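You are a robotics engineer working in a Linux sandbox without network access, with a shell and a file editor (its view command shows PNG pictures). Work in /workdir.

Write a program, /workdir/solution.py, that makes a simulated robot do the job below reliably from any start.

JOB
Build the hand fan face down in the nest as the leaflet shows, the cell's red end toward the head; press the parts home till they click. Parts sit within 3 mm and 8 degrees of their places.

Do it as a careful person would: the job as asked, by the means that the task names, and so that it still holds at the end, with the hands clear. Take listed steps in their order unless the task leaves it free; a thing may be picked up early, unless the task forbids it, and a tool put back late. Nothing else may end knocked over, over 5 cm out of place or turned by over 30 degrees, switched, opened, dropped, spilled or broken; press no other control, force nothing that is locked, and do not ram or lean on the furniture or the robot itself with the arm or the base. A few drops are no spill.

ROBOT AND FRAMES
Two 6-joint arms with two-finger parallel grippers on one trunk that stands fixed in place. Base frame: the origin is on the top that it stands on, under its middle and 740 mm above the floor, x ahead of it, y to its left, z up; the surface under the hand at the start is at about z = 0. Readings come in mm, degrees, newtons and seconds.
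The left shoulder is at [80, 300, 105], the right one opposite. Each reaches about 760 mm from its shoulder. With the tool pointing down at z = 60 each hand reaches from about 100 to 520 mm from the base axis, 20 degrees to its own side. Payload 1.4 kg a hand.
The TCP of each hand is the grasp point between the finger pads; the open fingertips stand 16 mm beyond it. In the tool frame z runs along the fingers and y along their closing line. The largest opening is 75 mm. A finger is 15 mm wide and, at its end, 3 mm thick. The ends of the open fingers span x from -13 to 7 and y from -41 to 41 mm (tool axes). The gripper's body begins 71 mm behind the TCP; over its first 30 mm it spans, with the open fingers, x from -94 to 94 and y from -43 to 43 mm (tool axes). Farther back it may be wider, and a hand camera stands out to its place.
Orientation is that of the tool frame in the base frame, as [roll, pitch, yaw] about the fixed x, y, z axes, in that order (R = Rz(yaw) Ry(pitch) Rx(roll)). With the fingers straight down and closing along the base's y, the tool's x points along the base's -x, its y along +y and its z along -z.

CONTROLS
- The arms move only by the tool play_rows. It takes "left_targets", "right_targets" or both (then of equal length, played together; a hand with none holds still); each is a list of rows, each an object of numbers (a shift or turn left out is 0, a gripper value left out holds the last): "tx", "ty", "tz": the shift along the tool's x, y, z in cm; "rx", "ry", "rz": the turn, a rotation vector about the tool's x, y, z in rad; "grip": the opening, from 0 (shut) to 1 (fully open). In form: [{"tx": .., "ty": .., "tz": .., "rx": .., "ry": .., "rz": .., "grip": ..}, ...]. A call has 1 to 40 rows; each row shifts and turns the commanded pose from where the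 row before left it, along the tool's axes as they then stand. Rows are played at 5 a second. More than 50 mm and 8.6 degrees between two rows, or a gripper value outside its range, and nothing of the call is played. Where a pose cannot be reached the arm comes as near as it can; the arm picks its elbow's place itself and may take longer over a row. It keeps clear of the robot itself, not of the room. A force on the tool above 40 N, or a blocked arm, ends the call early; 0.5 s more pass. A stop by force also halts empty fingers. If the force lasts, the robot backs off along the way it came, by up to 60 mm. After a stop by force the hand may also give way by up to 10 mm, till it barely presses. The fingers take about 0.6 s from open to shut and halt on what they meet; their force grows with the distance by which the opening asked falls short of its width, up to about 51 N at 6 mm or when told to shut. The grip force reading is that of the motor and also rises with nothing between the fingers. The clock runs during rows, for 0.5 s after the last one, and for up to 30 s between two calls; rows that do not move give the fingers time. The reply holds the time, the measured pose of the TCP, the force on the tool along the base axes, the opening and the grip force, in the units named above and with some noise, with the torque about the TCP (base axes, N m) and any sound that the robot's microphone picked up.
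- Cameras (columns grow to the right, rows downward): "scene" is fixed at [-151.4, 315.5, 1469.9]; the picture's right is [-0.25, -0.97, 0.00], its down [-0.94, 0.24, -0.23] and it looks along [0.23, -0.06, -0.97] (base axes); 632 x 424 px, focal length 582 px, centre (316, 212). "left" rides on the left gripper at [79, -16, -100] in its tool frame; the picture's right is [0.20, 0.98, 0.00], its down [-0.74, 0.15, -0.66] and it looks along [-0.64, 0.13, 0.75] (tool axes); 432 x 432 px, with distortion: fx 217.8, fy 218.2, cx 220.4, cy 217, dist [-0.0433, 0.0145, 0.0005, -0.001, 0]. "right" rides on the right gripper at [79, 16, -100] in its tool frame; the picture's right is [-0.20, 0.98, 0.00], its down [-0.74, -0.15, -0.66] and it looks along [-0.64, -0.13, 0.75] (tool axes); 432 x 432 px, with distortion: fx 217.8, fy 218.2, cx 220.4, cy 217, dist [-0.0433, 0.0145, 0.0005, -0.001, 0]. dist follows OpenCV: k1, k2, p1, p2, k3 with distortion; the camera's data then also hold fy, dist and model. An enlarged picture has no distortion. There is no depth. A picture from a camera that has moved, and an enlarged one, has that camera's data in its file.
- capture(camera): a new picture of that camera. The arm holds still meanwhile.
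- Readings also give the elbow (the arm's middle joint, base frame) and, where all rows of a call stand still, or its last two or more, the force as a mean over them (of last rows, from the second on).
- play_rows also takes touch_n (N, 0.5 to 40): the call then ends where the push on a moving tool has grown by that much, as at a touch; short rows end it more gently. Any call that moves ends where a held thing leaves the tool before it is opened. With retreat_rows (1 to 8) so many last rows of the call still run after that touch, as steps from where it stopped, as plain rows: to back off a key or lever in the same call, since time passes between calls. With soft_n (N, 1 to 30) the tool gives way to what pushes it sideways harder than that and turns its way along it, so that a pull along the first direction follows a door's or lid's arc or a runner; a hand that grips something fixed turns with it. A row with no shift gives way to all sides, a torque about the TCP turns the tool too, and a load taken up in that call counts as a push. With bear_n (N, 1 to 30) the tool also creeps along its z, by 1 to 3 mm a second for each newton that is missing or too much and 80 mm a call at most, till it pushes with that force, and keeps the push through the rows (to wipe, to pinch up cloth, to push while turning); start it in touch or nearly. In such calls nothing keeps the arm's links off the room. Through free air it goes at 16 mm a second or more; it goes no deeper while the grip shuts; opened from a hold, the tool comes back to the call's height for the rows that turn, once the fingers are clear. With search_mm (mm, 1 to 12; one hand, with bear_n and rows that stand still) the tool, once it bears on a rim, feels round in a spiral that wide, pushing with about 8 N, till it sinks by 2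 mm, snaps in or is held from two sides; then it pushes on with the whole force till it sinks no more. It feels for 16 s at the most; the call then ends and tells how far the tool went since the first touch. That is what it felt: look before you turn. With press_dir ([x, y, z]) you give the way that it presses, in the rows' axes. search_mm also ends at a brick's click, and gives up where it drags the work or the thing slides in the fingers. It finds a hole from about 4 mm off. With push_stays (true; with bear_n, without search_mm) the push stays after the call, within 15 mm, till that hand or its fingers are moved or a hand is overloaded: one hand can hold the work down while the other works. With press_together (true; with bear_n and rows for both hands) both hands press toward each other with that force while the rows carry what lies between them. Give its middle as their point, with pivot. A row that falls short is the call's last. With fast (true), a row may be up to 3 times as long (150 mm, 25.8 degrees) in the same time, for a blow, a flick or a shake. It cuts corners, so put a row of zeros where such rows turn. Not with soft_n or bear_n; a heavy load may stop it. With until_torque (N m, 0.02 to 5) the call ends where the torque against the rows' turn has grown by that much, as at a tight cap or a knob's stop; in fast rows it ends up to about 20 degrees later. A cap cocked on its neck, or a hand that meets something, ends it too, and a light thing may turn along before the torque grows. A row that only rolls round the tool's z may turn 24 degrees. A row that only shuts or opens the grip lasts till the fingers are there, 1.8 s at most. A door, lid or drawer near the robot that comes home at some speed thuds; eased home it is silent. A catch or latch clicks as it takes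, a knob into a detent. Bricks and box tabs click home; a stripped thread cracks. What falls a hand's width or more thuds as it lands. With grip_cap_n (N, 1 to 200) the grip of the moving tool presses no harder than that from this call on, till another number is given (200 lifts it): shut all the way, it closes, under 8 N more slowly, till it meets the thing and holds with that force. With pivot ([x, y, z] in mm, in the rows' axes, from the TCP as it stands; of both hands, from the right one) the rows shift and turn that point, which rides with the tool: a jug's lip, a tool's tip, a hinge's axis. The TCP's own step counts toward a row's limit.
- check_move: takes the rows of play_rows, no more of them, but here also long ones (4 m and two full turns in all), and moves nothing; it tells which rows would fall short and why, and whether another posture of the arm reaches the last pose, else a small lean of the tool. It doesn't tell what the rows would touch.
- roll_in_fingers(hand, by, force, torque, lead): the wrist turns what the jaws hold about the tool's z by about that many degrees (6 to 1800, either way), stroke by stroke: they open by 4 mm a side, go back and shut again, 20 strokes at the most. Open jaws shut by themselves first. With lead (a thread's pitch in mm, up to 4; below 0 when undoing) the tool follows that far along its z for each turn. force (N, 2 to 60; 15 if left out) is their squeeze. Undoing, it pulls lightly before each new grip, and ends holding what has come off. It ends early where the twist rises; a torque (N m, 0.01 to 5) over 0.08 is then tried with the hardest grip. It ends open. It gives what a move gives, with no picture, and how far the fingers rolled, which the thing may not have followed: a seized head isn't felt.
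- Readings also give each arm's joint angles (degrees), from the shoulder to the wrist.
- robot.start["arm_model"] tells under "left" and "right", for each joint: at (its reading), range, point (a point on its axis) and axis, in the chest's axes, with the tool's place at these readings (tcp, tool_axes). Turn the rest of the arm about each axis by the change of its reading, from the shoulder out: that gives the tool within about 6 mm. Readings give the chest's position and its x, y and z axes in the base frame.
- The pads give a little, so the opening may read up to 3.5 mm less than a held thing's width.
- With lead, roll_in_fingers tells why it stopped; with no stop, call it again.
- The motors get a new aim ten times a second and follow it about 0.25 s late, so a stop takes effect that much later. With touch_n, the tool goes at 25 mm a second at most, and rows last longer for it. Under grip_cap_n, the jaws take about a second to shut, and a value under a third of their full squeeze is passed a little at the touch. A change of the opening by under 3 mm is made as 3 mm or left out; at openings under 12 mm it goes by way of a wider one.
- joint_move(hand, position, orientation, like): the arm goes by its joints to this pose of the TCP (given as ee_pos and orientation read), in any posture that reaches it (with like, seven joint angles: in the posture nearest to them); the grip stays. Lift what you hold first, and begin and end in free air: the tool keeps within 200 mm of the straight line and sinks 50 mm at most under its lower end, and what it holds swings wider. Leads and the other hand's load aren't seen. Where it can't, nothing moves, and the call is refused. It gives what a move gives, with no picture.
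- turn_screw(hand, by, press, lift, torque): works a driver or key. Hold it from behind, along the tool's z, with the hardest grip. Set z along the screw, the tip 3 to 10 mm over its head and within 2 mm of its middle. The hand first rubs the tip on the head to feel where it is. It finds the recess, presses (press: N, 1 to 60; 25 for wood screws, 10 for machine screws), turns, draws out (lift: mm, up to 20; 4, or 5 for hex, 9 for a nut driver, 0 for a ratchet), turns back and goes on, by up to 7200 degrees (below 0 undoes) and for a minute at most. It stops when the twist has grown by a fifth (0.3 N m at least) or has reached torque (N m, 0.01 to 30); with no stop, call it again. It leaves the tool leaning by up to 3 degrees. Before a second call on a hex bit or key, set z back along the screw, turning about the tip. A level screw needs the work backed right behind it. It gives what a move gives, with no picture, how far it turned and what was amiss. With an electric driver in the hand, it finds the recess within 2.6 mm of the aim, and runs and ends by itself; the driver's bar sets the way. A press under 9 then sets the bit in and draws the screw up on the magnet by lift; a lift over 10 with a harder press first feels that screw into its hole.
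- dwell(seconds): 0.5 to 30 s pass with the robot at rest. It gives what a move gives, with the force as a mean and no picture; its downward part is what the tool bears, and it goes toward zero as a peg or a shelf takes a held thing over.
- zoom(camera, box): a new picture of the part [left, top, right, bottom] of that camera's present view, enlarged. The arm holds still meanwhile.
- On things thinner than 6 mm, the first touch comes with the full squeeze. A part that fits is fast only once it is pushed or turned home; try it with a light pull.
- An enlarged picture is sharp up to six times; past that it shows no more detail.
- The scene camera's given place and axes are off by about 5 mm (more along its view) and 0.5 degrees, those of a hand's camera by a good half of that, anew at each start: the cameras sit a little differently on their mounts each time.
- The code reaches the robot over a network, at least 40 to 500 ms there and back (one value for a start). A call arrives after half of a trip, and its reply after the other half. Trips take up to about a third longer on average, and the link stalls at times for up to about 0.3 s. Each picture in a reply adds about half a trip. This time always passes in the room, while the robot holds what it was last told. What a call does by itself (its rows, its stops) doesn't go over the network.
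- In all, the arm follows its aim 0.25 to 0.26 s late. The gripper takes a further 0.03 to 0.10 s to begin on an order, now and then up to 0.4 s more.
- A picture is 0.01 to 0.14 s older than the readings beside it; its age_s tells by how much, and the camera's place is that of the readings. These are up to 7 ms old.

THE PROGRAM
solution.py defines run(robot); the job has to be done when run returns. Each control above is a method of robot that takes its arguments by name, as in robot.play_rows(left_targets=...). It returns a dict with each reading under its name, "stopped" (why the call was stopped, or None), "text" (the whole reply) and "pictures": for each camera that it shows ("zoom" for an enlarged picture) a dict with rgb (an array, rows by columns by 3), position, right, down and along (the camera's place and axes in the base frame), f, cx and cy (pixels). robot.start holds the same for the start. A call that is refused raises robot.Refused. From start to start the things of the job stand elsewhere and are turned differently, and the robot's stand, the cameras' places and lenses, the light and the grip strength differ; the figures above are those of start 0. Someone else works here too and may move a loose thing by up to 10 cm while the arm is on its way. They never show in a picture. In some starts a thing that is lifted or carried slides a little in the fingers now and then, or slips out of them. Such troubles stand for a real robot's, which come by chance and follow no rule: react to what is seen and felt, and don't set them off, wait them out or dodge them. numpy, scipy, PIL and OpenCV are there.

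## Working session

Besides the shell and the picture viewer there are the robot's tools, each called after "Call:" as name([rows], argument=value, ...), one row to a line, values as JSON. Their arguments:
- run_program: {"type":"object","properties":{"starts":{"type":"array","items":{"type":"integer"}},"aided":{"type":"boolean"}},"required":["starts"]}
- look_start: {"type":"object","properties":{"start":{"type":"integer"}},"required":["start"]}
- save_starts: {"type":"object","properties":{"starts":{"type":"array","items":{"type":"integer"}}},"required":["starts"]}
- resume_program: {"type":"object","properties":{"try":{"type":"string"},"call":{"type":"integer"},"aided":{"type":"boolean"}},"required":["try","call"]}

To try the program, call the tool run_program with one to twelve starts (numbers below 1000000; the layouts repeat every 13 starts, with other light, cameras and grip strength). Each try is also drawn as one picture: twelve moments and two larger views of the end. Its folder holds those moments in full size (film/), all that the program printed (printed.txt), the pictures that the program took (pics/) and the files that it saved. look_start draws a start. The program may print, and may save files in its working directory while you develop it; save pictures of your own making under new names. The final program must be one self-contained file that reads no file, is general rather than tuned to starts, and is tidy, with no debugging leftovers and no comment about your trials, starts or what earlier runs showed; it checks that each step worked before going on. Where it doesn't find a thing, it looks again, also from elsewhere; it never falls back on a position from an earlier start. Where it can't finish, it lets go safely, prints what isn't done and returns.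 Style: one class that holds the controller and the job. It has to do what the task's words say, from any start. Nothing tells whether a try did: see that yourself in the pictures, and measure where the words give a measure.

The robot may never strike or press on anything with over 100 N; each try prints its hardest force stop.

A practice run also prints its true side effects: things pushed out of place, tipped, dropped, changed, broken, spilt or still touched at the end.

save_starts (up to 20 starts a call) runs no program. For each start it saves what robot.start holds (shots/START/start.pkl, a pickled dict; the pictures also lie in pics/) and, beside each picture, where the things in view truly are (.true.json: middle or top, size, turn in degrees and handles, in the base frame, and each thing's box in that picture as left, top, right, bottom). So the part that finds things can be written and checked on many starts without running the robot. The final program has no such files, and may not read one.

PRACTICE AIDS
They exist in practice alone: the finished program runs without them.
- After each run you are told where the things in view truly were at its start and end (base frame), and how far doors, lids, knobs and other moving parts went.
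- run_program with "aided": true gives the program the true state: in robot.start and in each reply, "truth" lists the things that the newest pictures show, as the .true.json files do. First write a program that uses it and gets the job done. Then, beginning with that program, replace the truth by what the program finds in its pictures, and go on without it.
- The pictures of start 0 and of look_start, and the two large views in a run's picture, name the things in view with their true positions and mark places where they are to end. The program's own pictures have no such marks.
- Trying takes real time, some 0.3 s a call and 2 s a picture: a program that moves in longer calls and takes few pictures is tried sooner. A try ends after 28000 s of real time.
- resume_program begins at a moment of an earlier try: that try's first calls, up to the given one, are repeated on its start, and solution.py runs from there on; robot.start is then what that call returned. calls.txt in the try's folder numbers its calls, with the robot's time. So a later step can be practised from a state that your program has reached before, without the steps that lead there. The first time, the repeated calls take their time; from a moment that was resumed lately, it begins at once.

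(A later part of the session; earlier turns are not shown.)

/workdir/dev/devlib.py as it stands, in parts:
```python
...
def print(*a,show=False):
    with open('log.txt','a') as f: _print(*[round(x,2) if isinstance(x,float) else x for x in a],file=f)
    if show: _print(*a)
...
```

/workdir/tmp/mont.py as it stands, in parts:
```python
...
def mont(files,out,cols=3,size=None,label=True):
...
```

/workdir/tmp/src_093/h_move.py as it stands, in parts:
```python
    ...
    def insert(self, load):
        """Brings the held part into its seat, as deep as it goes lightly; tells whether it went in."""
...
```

Call:
run_program(starts=[110,117,121,122,123,124,125,126,127,128,129,130])

```text
start 110: the program ran to its end; ended at 1081 s after 757 calls; force stops 0; side effects: none; picture: runs/093_start110/film.png
truly, at the start (base frame, mm): front housing middle [52.0, 450.0, 13.0], turned 28.0 degrees; ceramic cooler tile middle [292.0, 411.0, 16.0], turned -106.0 degrees; round grille middle [96.0, 81.0, 6.0], turned -5.0 degrees; copper heat sink middle [397.0, 285.0, 5.0], turned 141.0 degrees; small motor middle [153.0, 247.0, 8.0], turned -16.0 degrees; small rotor middle [192.0, 500.0, 8.0], turned -48.0 degrees; bare frame middle [237.0, 26.0, 9.0], turned -159.0 degrees; driver board middle [278.0, 363.0, 19.0], turned -106.0 degrees; banded cell middle [114.0, 187.0, 9.0], turned -114.0 degrees; cell clamp middle [119.0, -80.0, 6.0], turned -72.0 degrees; wire loop middle [263.0, 315.0, 16.0], turned -106.0 degrees; open back shell middle [400.0, 26.0, 17.0], turned 9.0 degrees; trim ring middle [253.0, -127.0, 5.0], turned -68.0 degrees; parts pallet middle [278.0, 363.0, 8.0], turned -106.0 degrees; carton of trim rings middle [599.0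, -345.0, 55.0], turned -88.0 degrees; hand fan leaflet middle [586.0, 170.0, 133.0], turned -86.0 degrees
truly, at the end (base frame, mm): front housing middle [333.0, 175.0, 23.0], turned -90.0 degrees; ceramic cooler tile middle [333.0, 175.0, 18.0], turned -90.0 degrees; round grille middle [333.0, 175.0, 67.0], turned 41.0 degrees; copper heat sink middle [333.0, 175.0, 24.0], turned 90.0 degrees; small rotor middle [333.0, 175.0, 46.0], turned -155.0 degrees; bare frame middle [282.0, 175.0, 32.0], turned -90.0 degrees; driver board middle [292.0, 175.0, 37.0], turned -89.0 degrees; wire loop middle [193.0, 175.0, 34.0], turned -90.0 degrees; open back shell middle [283.0, 175.0, 45.0], turned -90.0 degrees; trim ring middle [333.0, 175.0, 70.0], turned -147.0 degrees; parts pallet middle [278.0, 363.0, 8.0], turned -106.0 degrees
The fan is built.

start 117: the program ran to its end; ended at 1421 s after 936 calls; force stops 0; side effects: none; picture: runs/093_start117/film.png
truly, at the start (base frame, mm): front housing middle [170.0, 53.0, 13.0], turned 150.0 degrees; ceramic cooler tile middle [232.0, 416.0, 16.0], turned -123.0 degrees; round grille middle [347.0, -78.0, 6.0], turned -148.0 degrees; copper heat sink middle [240.0, 85.0, 5.0], turned -90.0 degrees; small motor middle [113.0, 460.0, 8.0], turned 155.0 degrees; small rotor middle [300.0, 564.0, 8.0], turned 158.0 degrees; bare frame middle [156.0, 598.0, 9.0], turned 15.0 degrees; driver board middle [204.0, 374.0, 19.0], turned -123.0 degrees; banded cell middle [186.0, -61.0, 9.0], turned -150.0 degrees; cell clamp middle [383.0, 266.0, 6.0], turned -99.0 degrees; open back shell middle [348.0, 109.0, 17.0], turned 19.0 degrees; trim ring middle [9.0, 130.0, 5.0], turned -63.0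 degrees; hand fan leaflet middle [548.0, 235.0, 133.0], turned -87.0 degrees; carton of trim rings middle [549.0, -295.0, 55.0], turned -88.0 degrees; parts pallet middle [204.0, 374.0, 8.0], turned -123.0 degrees; carton of rotors middle [543.0, -105.0, 85.0], turned -89.0 degrees
truly, at the end (base frame, mm): front housing middle [282.0, 225.0, 23.0], turned -90.0 degrees; round grille middle [282.0, 225.0, 67.0], turned -46.0 degrees; small rotor middle [282.0, 225.0, 46.0], turned 77.0 degrees; bare frame middle [231.0, 225.0, 32.0], turned -90.0 degrees; cell clamp middle [197.0, 225.0, 39.0], turned -90.0 degrees; wire loop middle [142.0, 225.0, 34.0], turned -90.0 degrees; open back shell middle [232.0, 225.0, 45.0], turned -90.0 degrees; trim ring middle [282.0, 225.0, 70.0], turned 108.0 degrees; parts pallet middle [204.0, 374.0, 8.0], turned -123.0 degrees; carton of back shells middle [549.0, 555.0, 70.0], turned -91.0 degrees
The fan is built.

start 121: the program ran to its end; ended at 1271 s after 896 calls; force stops 0; side effects: none; picture: runs/093_start121/film.png
truly, at the start (base frame, mm): front housing middle [407.0, 360.0, 13.0], turned -135.0 degrees; ceramic cooler tile middle [287.0, 256.0, 16.0], turned -111.0 degrees; round grille middle [244.0, -67.0, 6.0], turned 102.0 degrees; copper heat sink middle [362.0, 254.0, 5.0], turned 164.0 degrees; small motor middle [183.0, 139.0, 8.0], turned -59.0 degrees; small rotor middle [375.0, 161.0, 8.0], turned -95.0 degrees; bare frame middle [169.0, 447.0, 9.0], turned 87.0 degrees; driver board middle [269.0, 209.0, 19.0], turned -111.0 degrees; banded cell middle [353.0, -254.0, 9.0], turned 88.0 degrees; cell clamp middle [406.0, -132.0, 6.0], turned -76.0 degrees;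 wire loop middle [251.0, 163.0, 16.0], turned -111.0 degrees; open back shell middle [385.0, -4.0, 17.0], turned -26.0 degrees; trim ring middle [84.0, -76.0, 5.0], turned 68.0 degrees; parts pallet middle [269.0, 209.0, 8.0], turned -111.0 degrees; carton of rotors middle [593.0, -255.0, 85.0], turned -89.0 degrees; carton of back shells middle [599.0, 405.0, 70.0], turned -91.0 degrees
truly, at the end (base frame, mm): front housing middle [333.0, 76.0, 23.0], turned -91.0 degrees; round grille middle [333.0, 75.0, 67.0], turned -17.0 degrees; copper heat sink middle [333.0, 76.0, 24.0], turned -91.0 degrees; small rotor middle [333.0, 76.0, 46.0], turned -170.0 degrees; bare frame middle [282.0, 76.0, 32.0], turned -90.0 degrees; driver board middle [292.0, 76.0, 37.0], turned -89.0 degrees; wire loop middle [193.0, 75.0, 34.0], turned -89.0 degrees; open back shell middle [283.0, 75.0, 45.0], turned -89.0 degrees; trim ring middle [333.0, 76.0, 70.0], turned -93.0 degrees; parts pallet middle [269.0, 209.0, 8.0], turned -111.0 degrees
Trying again: the heat sink is no longer where it was.
The fan is built.

start 122: the program ran to its end; ended at 1269 s after 847 calls; force stops 0; side effects: none; picture: runs/093_start122/film.png
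truly, at the start (base frame, mm): front housing middle [280.0, 80.0, 13.0], turned -155.0 degrees; ceramic cooler tile middle [292.0, 454.0, 16.0], turned -105.0 degrees; round grille middle [188.0, 36.0, 6.0], turned -30.0 degrees; copper heat sink middle [375.0, 290.0, 5.0], turned -134.0 degrees; small motor middle [396.0, 190.0, 8.0], turned 122.0 degrees; small rotor middle [316.0, 284.0, 8.0], turned -62.0 degrees; bare frame middle [407.0, 482.0, 9.0], turned 159.0 degrees; driver board middle [280.0, 406.0, 19.0], turned -105.0 degrees; banded cell middle [249.0, 261.0, 9.0], turned 0.0 degrees; cell clamp middle [35.0, 129.0, 6.0], turned 171.0 degrees; wire loop middle [266.0, 358.0, 16.0], turned -105.0 degrees; open back shell middle [425.0, -9.0, 17.0], turned 7.0 degrees; trim ring middle [118.0, -157.0, 5.0], turned 151.0 degrees; parts pallet middle [280.0, 406.0, 8.0], turned -105.0 degrees; carton of trim rings middle [599.0, -345.0, 55.0], turned -88.0 degrees; hand fan leaflet middle [604.0, 160.0, 133.0], turned -91.0 degrees
truly, at the end (base frame, mm): front housing middle [333.0, 174.0, 23.0], turned -89.0 degrees; ceramic cooler tile middle [333.0, 174.0, 18.0], turned -179.0 degrees; round grille middle [333.0, 174.0, 67.0], turned 5.0 degrees; copper heat sink middle [333.0, 174.0, 24.0], turned -90.0 degrees; small motor middle [333.0, 174.0, 34.0], turned -33.0 degrees; small rotor middle [333.0, 174.0, 46.0], turned -83.0 degrees; bare frame middle [281.0, 175.0, 32.0], turned -90.0 degrees; driver board middle [291.0, 175.0, 37.0], turned -91.0 degrees; wire loop middle [193.0, 175.0, 34.0], turned -91.0 degrees; open back shell middle [282.0, 174.0, 45.0], turned -90.0 degrees; trim ring middle [333.0, 174.0, 70.0], turned 13.0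 degrees; parts pallet middle [280.0, 406.0, 8.0], turned -105.0 degrees
Trying again: the trim ring is no longer where it was.
The fan is built.

start 123: the program ran to its end; ended at 1097 s after 759 calls; force stops 0; side effects: none; picture: runs/093_start123/film.png
truly, at the start (base frame, mm): front housing middle [52.0, 450.0, 13.0], turned 28.0 degrees; ceramic cooler tile middle [292.0, 411.0, 16.0], turned -106.0 degrees; round grille middle [96.0, 81.0, 6.0], turned -5.0 degrees; copper heat sink middle [397.0, 285.0, 5.0], turned 141.0 degrees; small motor middle [153.0, 247.0, 8.0], turned -16.0 degrees; small rotor middle [192.0, 500.0, 8.0], turned -48.0 degrees; bare frame middle [237.0, 26.0, 9.0], turned -159.0 degrees; driver board middle [278.0, 363.0, 19.0], turned -106.0 degrees; banded cell middle [114.0, 187.0, 9.0], turned -114.0 degrees; cell clamp middle [119.0, -80.0, 6.0], turned -72.0 degrees; wire loop middle [263.0, 315.0, 16.0], turned -106.0 degrees; open back shell middle [400.0, 26.0, 17.0], turned 9.0 degrees; trim ring middle [253.0, -127.0, 5.0], turned -68.0 degrees; parts pallet middle [278.0, 363.0, 8.0], turned -106.0 degrees; carton of trim rings middle [599.0, -345.0, 55.0], turned -88.0 degrees; hand fan leaflet middle [586.0, 170.0, 133.0], turned -86.0 degrees
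truly, at the end (base frame, mm): front housing middle [332.0, 175.0, 23.0], turned -89.0 degrees; ceramic cooler tile middle [332.0, 175.0, 18.0], turned -89.0 degrees; round grille middle [333.0, 175.0, 67.0], turned 41.0 degrees; copper heat sink middle [332.0, 175.0, 24.0], turned 90.0 degrees; small rotor middle [332.0, 175.0, 46.0], turned -156.0 degrees; bare frame middle [281.0, 175.0, 32.0], turned -90.0 degrees; driver board middle [291.0, 175.0, 37.0], turned -89.0 degrees; wire loop middle [193.0, 175.0, 34.0], turned -90.0 degrees; open back shell middle [282.0, 175.0, 45.0], turned -89.0 degrees; trim ring middle [332.0, 175.0, 70.0], turned -147.0 degrees; parts pallet middle [278.0, 363.0, 8.0], turned -106.0 degrees
Trying again: the fingers missed the back shell.
The fan is built.

start 124: the program ran to its end; ended at 1367 s after 912 calls; force stops 0; side effects: none; picture: runs/093_start124/film.png
truly, at the start (base frame, mm): front housing middle [421.0, 240.0, 13.0], turned -33.0 degrees; ceramic cooler tile middle [189.0, 441.0, 16.0], turned -74.0 degrees; round grille middle [195.0, 95.0, 6.0], turned -89.0 degrees; copper heat sink middle [307.0, 85.0, 5.0], turned -11.0 degrees; small motor middle [84.0, 151.0, 8.0], turned 99.0 degrees; small rotor middle [281.0, 558.0, 8.0], turned -63.0 degrees; bare frame middle [362.0, 401.0, 9.0], turned 118.0 degrees; driver board middle [202.0, 393.0, 19.0], turned -74.0 degrees; cell clamp middle [229.0, -147.0, 6.0], turned 178.0 degrees; wire loop middle [215.0, 345.0, 16.0], turned -74.0 degrees; open back shell middle [392.0, 49.0, 17.0], turned 12.0 degrees; trim ring middle [277.0, -28.0, 5.0], turned 143.0 degrees; carton of trim rings middle [599.0, -345.0, 55.0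], turned -88.0 degrees; hand fan leaflet middle [587.0, 169.0, 133.0], turned -92.0 degrees; carton of rotors middle [593.0, -155.0, 85.0], turned -89.0 degrees; parts pallet middle [202.0, 393.0, 8.0], turned -74.0 degrees
truly, at the end (base frame, mm): front housing middle [333.0, 176.0, 23.0], turned -88.0 degrees; round grille middle [333.0, 175.0, 67.0], turned -62.0 degrees; copper heat sink middle [333.0, 176.0, 24.0], turned 91.0 degrees; small rotor middle [333.0, 176.0, 46.0], turned -154.0 degrees; bare frame middle [282.0, 175.0, 32.0], turned -90.0 degrees; wire loop middle [193.0, 175.0, 34.0], turned -89.0 degrees; open back shell middle [283.0, 175.0, 45.0], turned -90.0 degrees; trim ring middle [333.0, 176.0, 70.0], turned 174.0 degrees; parts pallet middle [202.0, 393.0, 8.0], turned -74.0 degrees
Trying again: the frame is no longer where it was.
Trying again: the driver board slipped out of the fingers.
The fan is built.

start 125: the program ran to its end; ended at 1408 s after 880 calls; force stops 0; side effects: none; picture: runs/093_start125/film.png
truly, at the start (base frame, mm): front housing middle [97.0, 91.0, 13.0], turned -4.0 degrees; ceramic cooler tile middle [245.0, 384.0, 16.0], turned -100.0 degrees; round grille middle [255.0, -115.0, 6.0], turned 69.0 degrees; copper heat sink middle [421.0, 420.0, 5.0], turned -37.0 degrees; small motor middle [368.0, 389.0, 8.0], turned -45.0 degrees; small rotor middle [259.0, 463.0, 8.0], turned -82.0 degrees; bare frame middle [357.0, 277.0, 9.0], turned -161.0 degrees; driver board middle [237.0, 335.0, 19.0], turned -100.0 degrees; banded cell middle [137.0, 369.0, 9.0], turned -79.0 degrees; cell clamp middle [155.0, 180.0, 6.0], turned 83.0 degrees; wire loop middle [227.0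, 286.0, 16.0], turned -100.0 degrees; open back shell middle [296.0, 45.0, 17.0], turned -25.0 degrees; trim ring middle [345.0, -123.0, 5.0], turned -17.0 degrees; parts pallet middle [237.0, 335.0, 8.0], turned -100.0 degrees; hand fan leaflet middle [573.0, 178.0, 133.0], turned -90.0 degrees; carton of trim rings middle [599.0, -345.0, 55.0], turned -88.0 degrees
truly, at the end (base frame, mm): front housing middle [333.0, 176.0, 23.0], turned -92.0 degrees; round grille middle [332.0, 176.0, 67.0], turned -9.0 degrees; copper heat sink middle [333.0, 176.0, 24.0], turned -87.0 degrees; small motor middle [333.0, 176.0, 34.0], turned -46.0 degrees; small rotor middle [333.0, 176.0, 46.0], turned -152.0 degrees; bare frame middle [281.0, 175.0, 32.0], turned -90.0 degrees; wire loop middle [193.0, 174.0, 34.0], turned -88.0 degrees; open back shell middle [283.0, 175.0, 45.0], turned -89.0 degrees; trim ring middle [333.0, 176.0, 70.0], turned 49.0 degrees; parts pallet middle [237.0, 335.0, 8.0], turned -100.0 degrees
The fan is built.

start 126: the program ran to its end; ended at 1299 s after 827 calls; force stops 0; side effects: none; picture: runs/093_start126/film.png
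truly, at the start (base frame, mm): front housing middle [352.0, 278.0, 13.0], turned 117.0 degrees; round grille middle [221.0, 40.0, 6.0], turned 19.0 degrees; copper heat sink middle [407.0, 182.0, 5.0], turned -95.0 degrees; small motor middle [219.0, 499.0, 8.0], turned 65.0 degrees; small rotor middle [408.0, 501.0, 8.0], turned -34.0 degrees; bare frame middle [139.0, 141.0, 9.0], turned -91.0 degrees; driver board middle [225.0, 336.0, 19.0], turned -86.0 degrees; banded cell middle [113.0, -36.0, 9.0], turned -126.0 degrees; cell clamp middle [124.0, 58.0, 6.0], turned -143.0 degrees; wire loop middle [228.0, 286.0, 16.0], turned -86.0 degrees; open back shell middle [412.0, 51.0, 17.0], turned 3.0 degrees; trim ring middle [210.0, -102.0, 5.0], turned 141.0 degrees; parts pallet middle [225.0, 336.0, 8.0], turned -86.0 degrees; carton of trim rings middle [599.0, -345.0, 55.0], turned -88.0 degrees; hand fan leaflet middle [588.0, 160.0, 133.0], turned -90.0 degrees; carton of rotors middle [593.0, -155.0, 85.0], turned -89.0 degrees
truly, at the end (base frame, mm): front housing middle [333.0, 176.0, 23.0], turned -90.0 degrees; round grille middle [333.0, 175.0, 67.0], turned 46.0 degrees; copper heat sink middle [333.0, 176.0, 24.0], turned 0.0 degrees; small rotor middle [333.0, 176.0, 46.0], turned -154.0 degrees; bare frame middle [282.0, 176.0, 32.0], turned -90.0 degrees; wire loop middle [193.0, 175.0, 34.0], turned -88.0 degrees; open back shell middle [283.0, 175.0, 45.0], turned -89.0 degrees; trim ring middle [333.0, 176.0, 70.0], turned -113.0 degrees; parts pallet middle [225.0, 336.0, 8.0], turned -86.0 degrees
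Trying again: the fingers missed the trim ring.
The fan is built.

start 127: the program ran to its end; ended at 1388 s after 903 calls; force stops 0; side effects: none; picture: runs/093_start127/film.png
truly, at the start (base frame, mm): front housing middle [118.0, 449.0, 13.0], turned 109.0 degrees; ceramic cooler tile middle [233.0, 354.0, 16.0], turned -102.0 degrees; round grille middle [103.0, -86.0, 6.0], turned -134.0 degrees; copper heat sink middle [367.0, 259.0, 5.0], turned 162.0 degrees; small rotor middle [138.0, 228.0, 8.0], turned -99.0 degrees; bare frame middle [327.0, 497.0, 9.0], turned 142.0 degrees; driver board middle [222.0, 305.0, 19.0], turned -102.0 degrees; banded cell middle [446.0, 93.0, 9.0], turned 20.0 degrees; cell clamp middle [270.0, 64.0, 6.0], turned -24.0 degrees; wire loop middle [210.0, 257.0, 16.0], turned -102.0 degrees; open back shell middle [350.0, 8.0, 17.0], turned -13.0 degrees; trim ring middle [300.0, -186.0, 5.0], turned 157.0 degrees; parts pallet middle [222.0, 305.0, 8.0], turned -102.0 degrees; carton of trim rings middle [599.0, -345.0, 55.0], turned -88.0 degrees; hand fan leaflet middle [592.0, 180.0, 133.0], turned -87.0 degrees; carton of rotors middle [593.0, -155.0, 85.0], turned -89.0 degrees
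truly, at the end (base frame, mm): front housing middle [333.0, 175.0, 23.0], turned -90.0 degrees; round grille middle [334.0, 175.0, 67.0], turned -167.0 degrees; copper heat sink middle [333.0, 175.0, 24.0], turned -177.0 degrees; small rotor middle [333.0, 175.0, 46.0], turned -81.0 degrees; bare frame middle [282.0, 175.0, 32.0], turned -90.0 degrees; banded cell middle [247.0, 175.0, 34.0], turned -90.0 degrees; wire loop middle [194.0, 175.0, 34.0], turned -89.0 degrees; open back shell middle [283.0, 175.0, 45.0], turned -90.0 degrees; trim ring middle [333.0, 175.0, 70.0], turned 128.0 degrees; parts pallet middle [222.0, 305.0, 8.0], turned -102.0 degrees
The fan is built.

start 128: the program ran to its end; ended at 1694 s after 1141 calls; force stops 0; side effects: none; picture: runs/093_start128/film.png
truly, at the start (base frame, mm): front housing middle [439.0, 216.0, 13.0], turned -7.0 degrees; ceramic cooler tile middle [186.0, 427.0, 16.0], turned -88.0 degrees; round grille middle [135.0, 9.0, 6.0], turned -172.0 degrees; copper heat sink middle [246.0, 263.0, 5.0], turned -56.0 degrees; small motor middle [120.0, 234.0, 8.0], turned -175.0 degrees; small rotor middle [280.0, 344.0, 8.0], turned 137.0 degrees; bare frame middle [382.0, 417.0, 9.0], turned 7.0 degrees; driver board middle [187.0, 377.0, 19.0], turned -88.0 degrees; banded cell middle [332.0, 264.0, 9.0], turned 24.0 degrees; cell clamp middle [211.0, -151.0, 6.0], turned -110.0 degrees; wire loop middle [188.0, 327.0, 16.0], turned -88.0 degrees; open back shell middle [389.0, 43.0, 17.0], turned -13.0 degrees; trim ring middle [139.0, 114.0, 5.0], turned -117.0 degrees; carton of trim rings middle [599.0, -345.0, 55.0], turned -88.0 degrees; hand fan leaflet middle [604.0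, 189.0, 133.0], turned -87.0 degrees; carton of rotors middle [593.0, -155.0, 85.0], turned -89.0 degrees
truly, at the end (base frame, mm): front housing middle [334.0, 175.0, 23.0], turned -88.0 degrees; round grille middle [334.0, 175.0, 67.0], turned -127.0 degrees; copper heat sink middle [334.0, 175.0, 24.0], turned -92.0 degrees; small rotor middle [334.0, 175.0, 46.0], turned 130.0 degrees; bare frame middle [282.0, 175.0, 32.0], turned -90.0 degrees; banded cell middle [247.0, 175.0, 34.0], turned -90.0 degrees; wire loop middle [194.0, 175.0, 34.0], turned -90.0 degrees; open back shell middle [284.0, 175.0, 45.0], turned -90.0 degrees; trim ring middle [334.0, 175.0, 70.0], turned -42.0 degrees; parts pallet middle [188.0, 376.0, 8.0], turned -88.0 degrees
The fan is built.

start 129: the program ran to its end; ended at 1317 s after 882 calls; force stops 0; side effects: none; picture: runs/093_start129/film.png
truly, at the start (base frame, mm): front housing middle [267.0, 520.0, 13.0], turned -61.0 degrees; ceramic cooler tile middle [175.0, 423.0, 16.0], turned -71.0 degrees; round grille middle [187.0, 65.0, 6.0], turned -134.0 degrees; copper heat sink middle [430.0, 269.0, 5.0], turned -170.0 degrees; small motor middle [89.0, 179.0, 8.0], turned 52.0 degrees; small rotor middle [164.0, 248.0, 8.0], turned -164.0 degrees; bare frame middle [318.0, 348.0, 9.0], turned 164.0 degrees; banded cell middle [281.0, 75.0, 9.0], turned 115.0 degrees; cell clamp middle [397.0, 204.0, 6.0], turned 77.0 degrees; open back shell middle [391.0, 53.0, 17.0], turned 7.0 degrees; trim ring middle [286.0, -179.0, 5.0], turned 127.0 degrees; hand fan leaflet middle [581.0, 179.0, 133.0], turned -83.0 degrees; carton of trim rings middle [599.0, -345.0, 55.0], turned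 -88.0 degrees; carton of rotors middle [593.0, -155.0, 85.0], turned -89.0 degrees; parts pallet middle [191.0, 376.0, 8.0], turned -71.0 degrees; carton of back shells middle [599.0, 505.0, 70.0], turned -91.0 degrees
truly, at the end (base frame, mm): front housing middle [333.0, 175.0, 23.0], turned -89.0 degrees; round grille middle [333.0, 174.0, 67.0], turned -106.0 degrees; copper heat sink middle [333.0, 175.0, 24.0], turned -90.0 degrees; small rotor middle [333.0, 175.0, 46.0], turned 134.0 degrees; bare frame middle [282.0, 175.0, 32.0], turned -90.0 degrees; cell clamp middle [248.0, 175.0, 39.0], turned 91.0 degrees; wire loop middle [193.0, 174.0, 34.0], turned -89.0 degrees; open back shell middle [283.0, 175.0, 45.0], turned -90.0 degrees; trim ring middle [333.0, 175.0, 70.0], turned -176.0 degrees; parts pallet middle [191.0, 376.0, 8.0], turned -71.0 degrees
The fan is built.

start 130: the program ran to its end; ended at 1182 s after 833 calls; force stops 0; side effects: none; picture: runs/093_start130/film.png
truly, at the start (base frame, mm): front housing middle [170.0, 53.0, 13.0], turned 150.0 degrees; ceramic cooler tile middle [232.0, 416.0, 16.0], turned -123.0 degrees; round grille middle [347.0, -78.0, 6.0], turned -148.0 degrees; copper heat sink middle [240.0, 85.0, 5.0], turned -90.0 degrees; small motor middle [113.0, 460.0, 8.0], turned 155.0 degrees; small rotor middle [300.0, 564.0, 8.0], turned 158.0 degrees; bare frame middle [156.0, 598.0, 9.0], turned 15.0 degrees; driver board middle [204.0, 374.0, 19.0], turned -123.0 degrees; banded cell middle [186.0, -61.0, 9.0], turned -150.0 degrees; cell clamp middle [383.0, 266.0, 6.0], turned -99.0 degrees; open back shell middle [348.0, 109.0, 17.0], turned 19.0 degrees; trim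 ring middle [9.0, 130.0, 5.0], turned -63.0 degrees; hand fan leaflet middle [548.0, 235.0, 133.0], turned -87.0 degrees; carton of trim rings middle [549.0, -295.0, 55.0], turned -88.0 degrees; parts pallet middle [204.0, 374.0, 8.0], turned -123.0 degrees; carton of rotors middle [543.0, -105.0, 85.0], turned -89.0 degrees
truly, at the end (base frame, mm): front housing middle [283.0, 225.0, 23.0], turned -90.0 degrees; round grille middle [283.0, 225.0, 67.0], turned -37.0 degrees; copper heat sink middle [283.0, 225.0, 24.0], turned 1.0 degrees; small rotor middle [283.0, 225.0, 46.0], turned 77.0 degrees; bare frame middle [232.0, 225.0, 32.0], turned -90.0 degrees; cell clamp middle [198.0, 225.0, 39.0], turned -90.0 degrees; wire loop middle [143.0, 226.0, 34.0], turned -91.0 degrees; open back shell middle [233.0, 225.0, 45.0], turned -90.0 degrees; trim ring middle [283.0, 225.0, 70.0], turned 99.0 degrees; parts pallet middle [204.0, 374.0, 8.0], turned -123.0 degrees; carton of back shells middle [549.0, 555.0, 70.0], turned -91.0 degrees; carton of drums middle [543.0, -525.0, 55.0], turned -92.0 degrees
The fan is built.
```

```bash
cd /workdir && cat > tmp/t14.py <<'E'
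import glob,cv2,numpy as np,sys
sys.path.insert(0,'tmp');from mont import mont
ins,ends=[],[]
for n in range(121,131):
    fs=sorted(glob.glob(f'runs/093_start{n}/pics/*_zoom.png'),key=lambda f:int(f.split('/')[-1].split('_')[0]));best=None
    for f in fs[len(fs)//2:]:
        im=cv2.imread(f);h=cv2.cvtColor(im,cv2.COLOR_BGR2HSV);H,S,V=h.transpose(2,0,1)
        blue=((H>100)&(H<118)&(S>170)&(V>120)).sum();orange=((H>8)&(H<25)&(S>130)&(V>150)).sum();red=(((H<5)|(H>174))&(S>150)&(V>90)).sum()
        if min(blue,orange)>250 and red>120: best=(f,im)
    im=best[1].copy();cv2.putText(im,f"{n} {best[0].split('/')[-1]}",(5,25),0,.8,(0,255,255),2);ins.append(im)
    im=cv2.imread(fs[-1]);cv2.putText(im,f"{n}",(5,25),0,.8,(0,255,255),2);ends.append(im)
mont(ins,'tmp/m.png',5,300)
E
python3 tmp/t14.py; python3 -c "
import cv2;print(cv2.imread('/workdir/runs/093_start124/film.png').shape)"
```

```text
(1000, 1280, 3)
```

View /workdir/tmp/m.png

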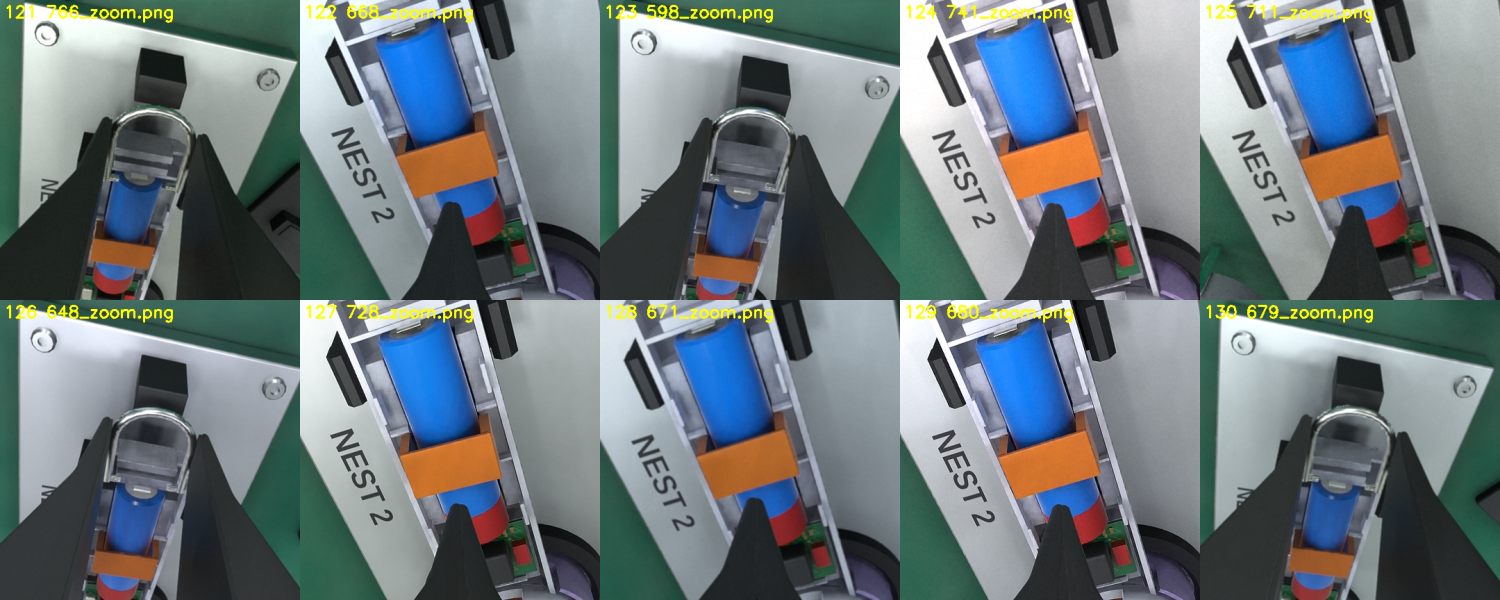

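View /workdir/runs/093_start124/film.png

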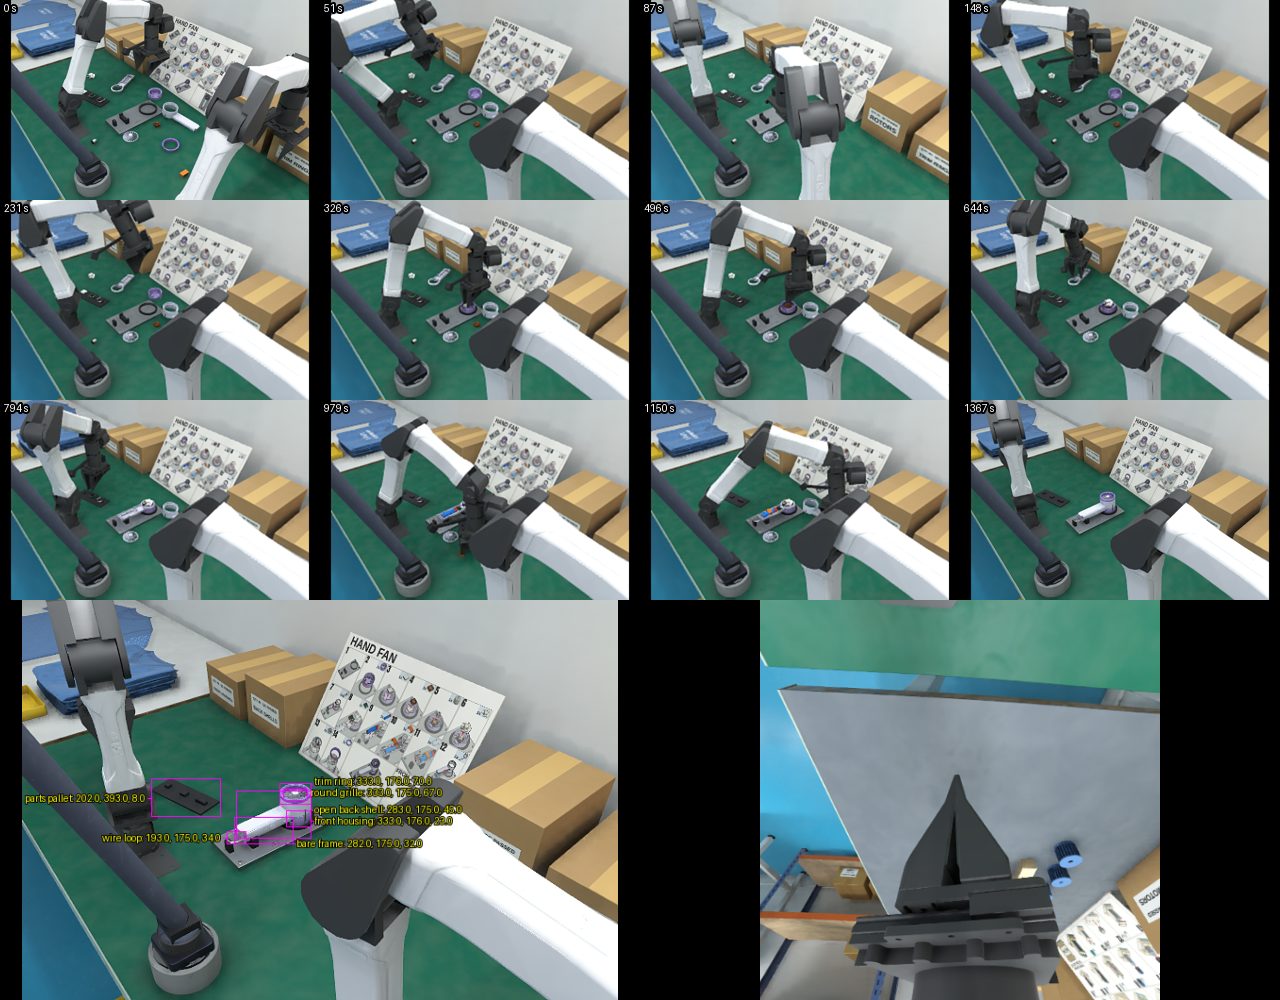

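```bash
cd /workdir && P=runs/093_start128/pics; ls $P/*_zoom.png | wc -l; python3 - <<'E'
import glob,sys,cv2
sys.path.insert(0,'tmp');from mont import mont
fs=sorted(glob.glob('runs/093_start128/pics/*_zoom.png'),key=lambda f:int(f.split('/')[-1].split('_')[0]))
fs=[f for f in fs if int(f.split('/')[-1].split('_')[0])>230]
print(len(fs));mont(fs[-120:],'tmp/m.png',12,128)
E
```

```text
152
95
```

View /workdir/tmp/m.png

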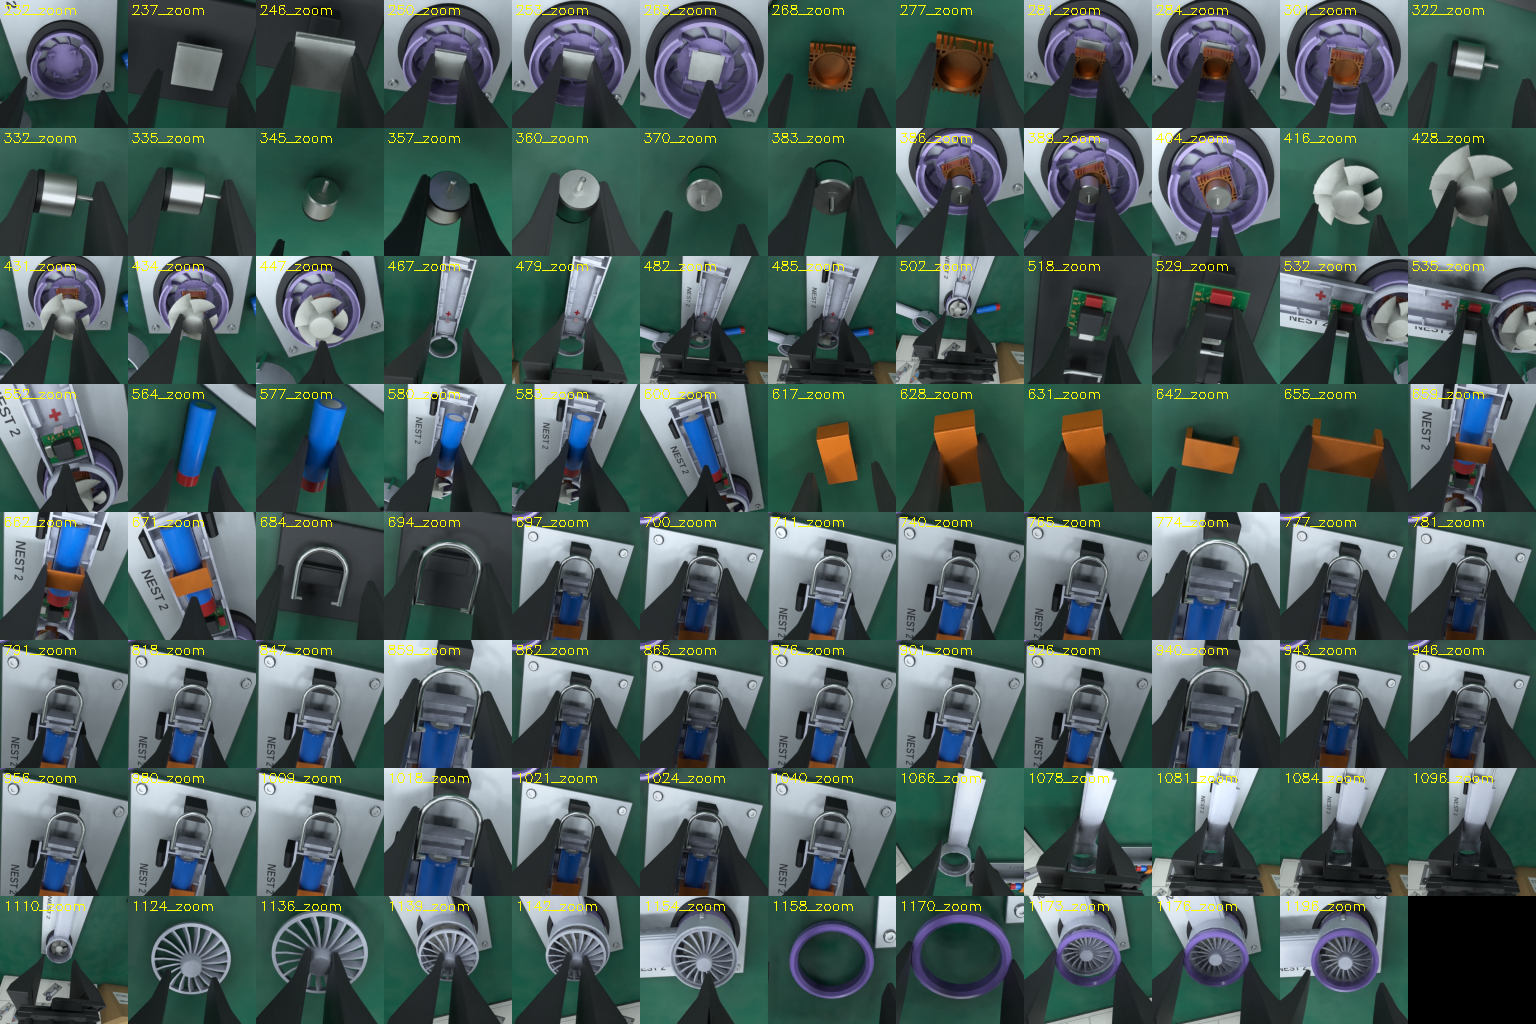

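```bash
cd /workdir && python3 - <<'E'
import sys,cv2
sys.path.insert(0,'tmp');from mont import mont
a=[]
for n in (700,711,781,791,865,876,946,956,1024,1040):
    im=cv2.imread(f'runs/093_start128/pics/{n}_zoom.png')[130:330,120:320];im=cv2.resize(cv2.convertScaleAbs(im,alpha=1.5),(400,400),interpolation=cv2.INTER_CUBIC);cv2.putText(im,str(n),(5,25),0,.8,(0,255,255),2);a.append(im)
mont(a,'tmp/m.png',4)
E
for r in runs/089_* runs/091_*; do echo -n "${r:9} "; sed -n '/plan wire loop/,/built wire loop/p' $r/log.txt | grep -E "placed" | sed 's/ *placed//; s/\].*/]/' | tr -s ' ' | tr '\n' ' '; echo; done | cut -c1-260
```

```text
start85  [-0.18 0.79 1.21 4.32 -0.28 -0.89] 
start86  [ 0.15 0.84 1.21 4.52 -0.27 -0.94] 
start87  [ 0.18 0.84 1.21 4.47 -0.08 -0.06] 
start88  [-0.49 0.83 1.21 4.77 -0.21 -1.65] 
start89  [-0.32 0.82 1.2 5.45 -0.05 -1.12] 
start90  [ 0.25 0.72 1.2 4.31 -0.25 -0.84] 
start91  [-0.27 0.95 1.21 5. -0. -1.09] 
start92  [0.08 0.79 1.2 5.08 0.07 0.54] 
start93  [-0.18 0.55 1.2 4.25 0.05 -0.92]  [-0.18 0.61 1.2 4.21 0.06 -0.98] 
start94  [ 0.47 0.43 1.2 4.11 -0.11 0.09] 
start95  [-0.06 0.84 1.21 4.88 -0.09 -0.97] 
start96  [ 0.1 1.12 1.21 5.25 -0.14 -0.5 ] 
start101  [-0.02 0.9 1.2 4.14 -0.06 -0.17] 
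start104  [-0.66 0.9 1.22 4.66 0.1 -3.16]  [-0.28 0.98 1.21 4.98 0.05 -1.87]  [-0.59 0.93 1.21 4.84 0.04 -2.05]  [-0.34 1.02 1.21 5.17 -0.07 -0.88]  [-0.86 1.06 1.22 5. -0.06 -1.41]  [-0.9 1.07 1.22 5.23 -0.09 -1.52]  [-0.19 1.05 1.21 5.22 -0.16 0.06]  [-0.17 
```

View /workdir/tmp/m.png

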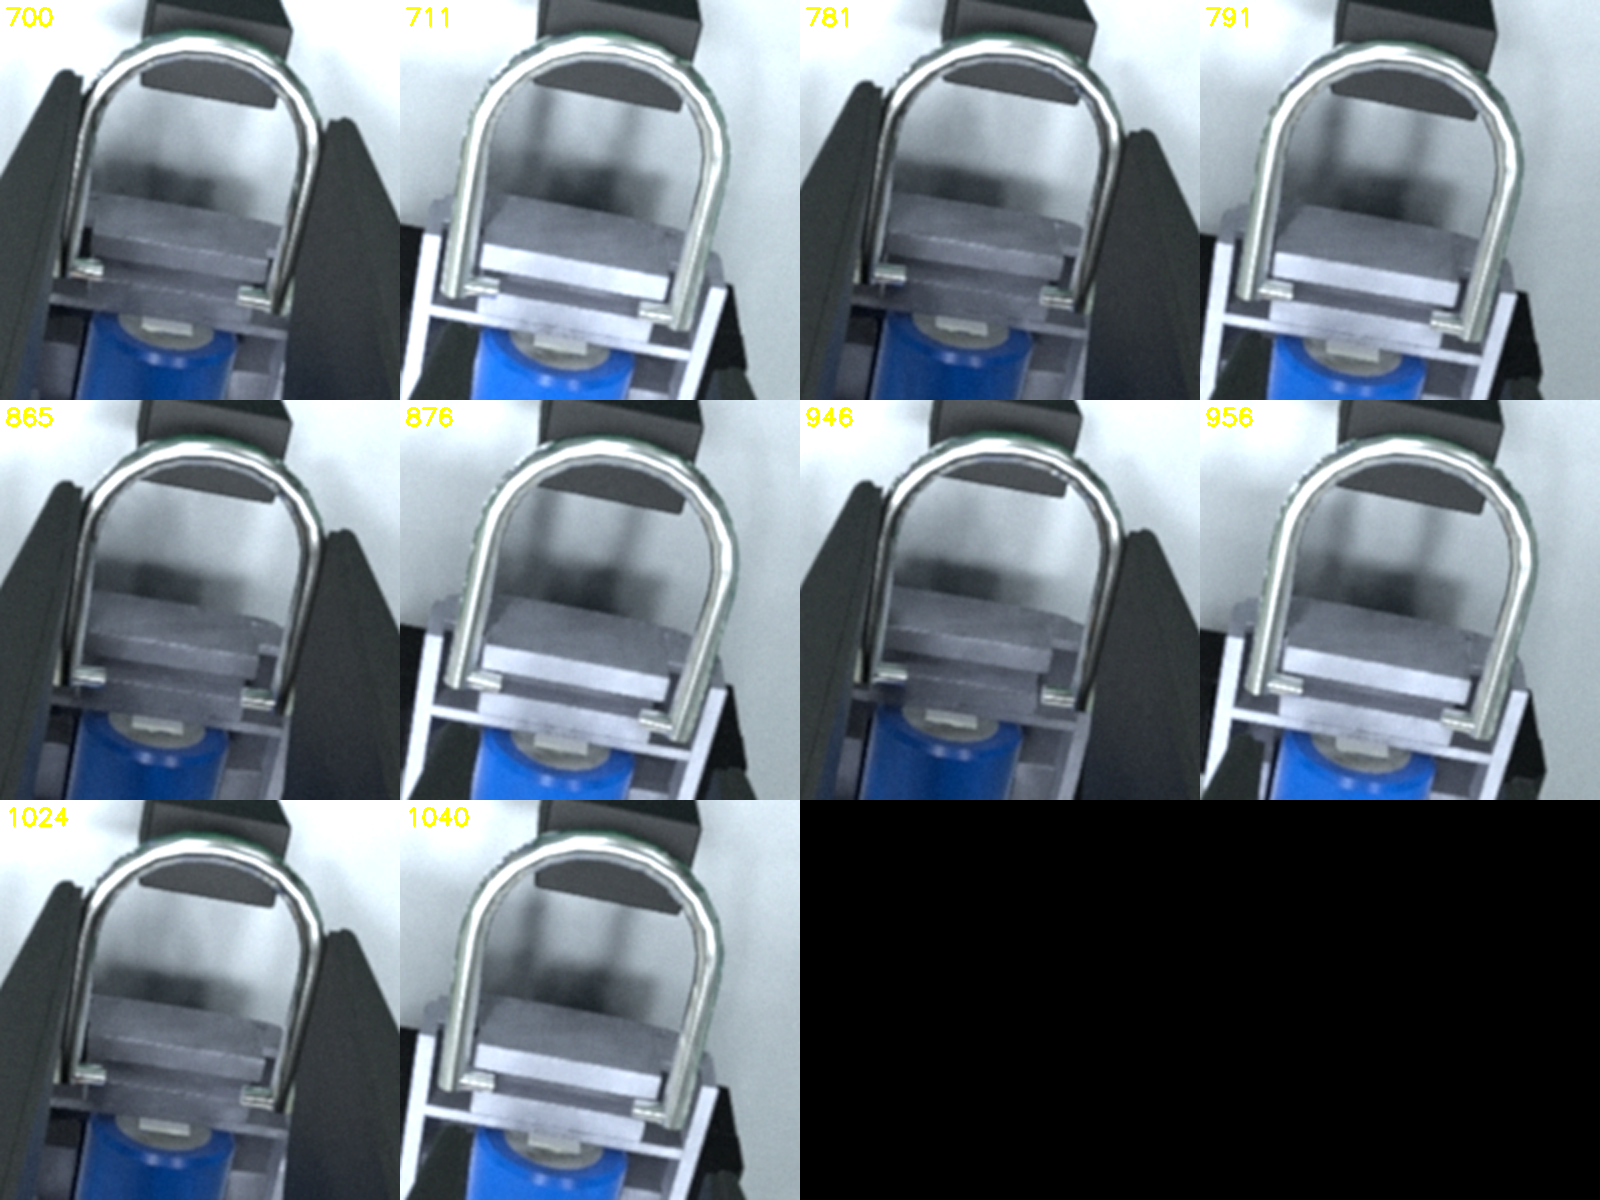

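```bash
cd /workdir && cmp solution.py runs/093_start130/solution.py && echo identical; python3 -m py_compile solution.py && echo compiles; python3 tmp/lint.py; grep -n -i -E "#D|debug|trial|truth|pickle|open\(|start [0-9]|earlier run|imwrite" solution.py; grep -c "^class " solution.py; sed -n 1,22p solution.py; tail -8 solution.py; cat runs/093_*/printed.txt | sort | uniq -c
```

```text
identical
compiles
unused func run
4 prints; open( 0
1
"""Builds the hand fan in its nest, part by part as the leaflet shows.

Lengths are in mm and angles in degrees. Every part has an edge model in its own frame (origin under its
middle, +y toward the fan's head). Laying these models on the camera pictures gives the parts' poses, the
errors of the arms' readings and the pose of whatever is in the fingers.
"""
from types import SimpleNamespace

import cv2
import numpy as np
from scipy import ndimage
from scipy.optimize import least_squares
from scipy.spatial import cKDTree
from scipy.spatial.transform import Rotation

# ---------------------------------------------------------------- poses


def pose(p=(0, 0, 0), R=None):
    T = np.eye(4)
    T[:3, 3] = p
    if R is not None:
            except Exception as error:
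                print("The %s hand is not clear: %s." % (arm.side, error))
        left = [part.name for part in self.parts if part.name not in self.built]
        print("Not built in: %s." % ", ".join(left) if left else "The fan is built.")


def run(robot):
    FanBuilder(robot).run()
     12 The fan is built.
      1 Trying again: the driver board slipped out of the fingers.
      1 Trying again: the fingers missed the back shell.
      1 Trying again: the fingers missed the trim ring.
      1 Trying again: the frame is no longer where it was.
      1 Trying again: the heat sink is no longer where it was.
      1 Trying again: the trim ring is no longer where it was.
```

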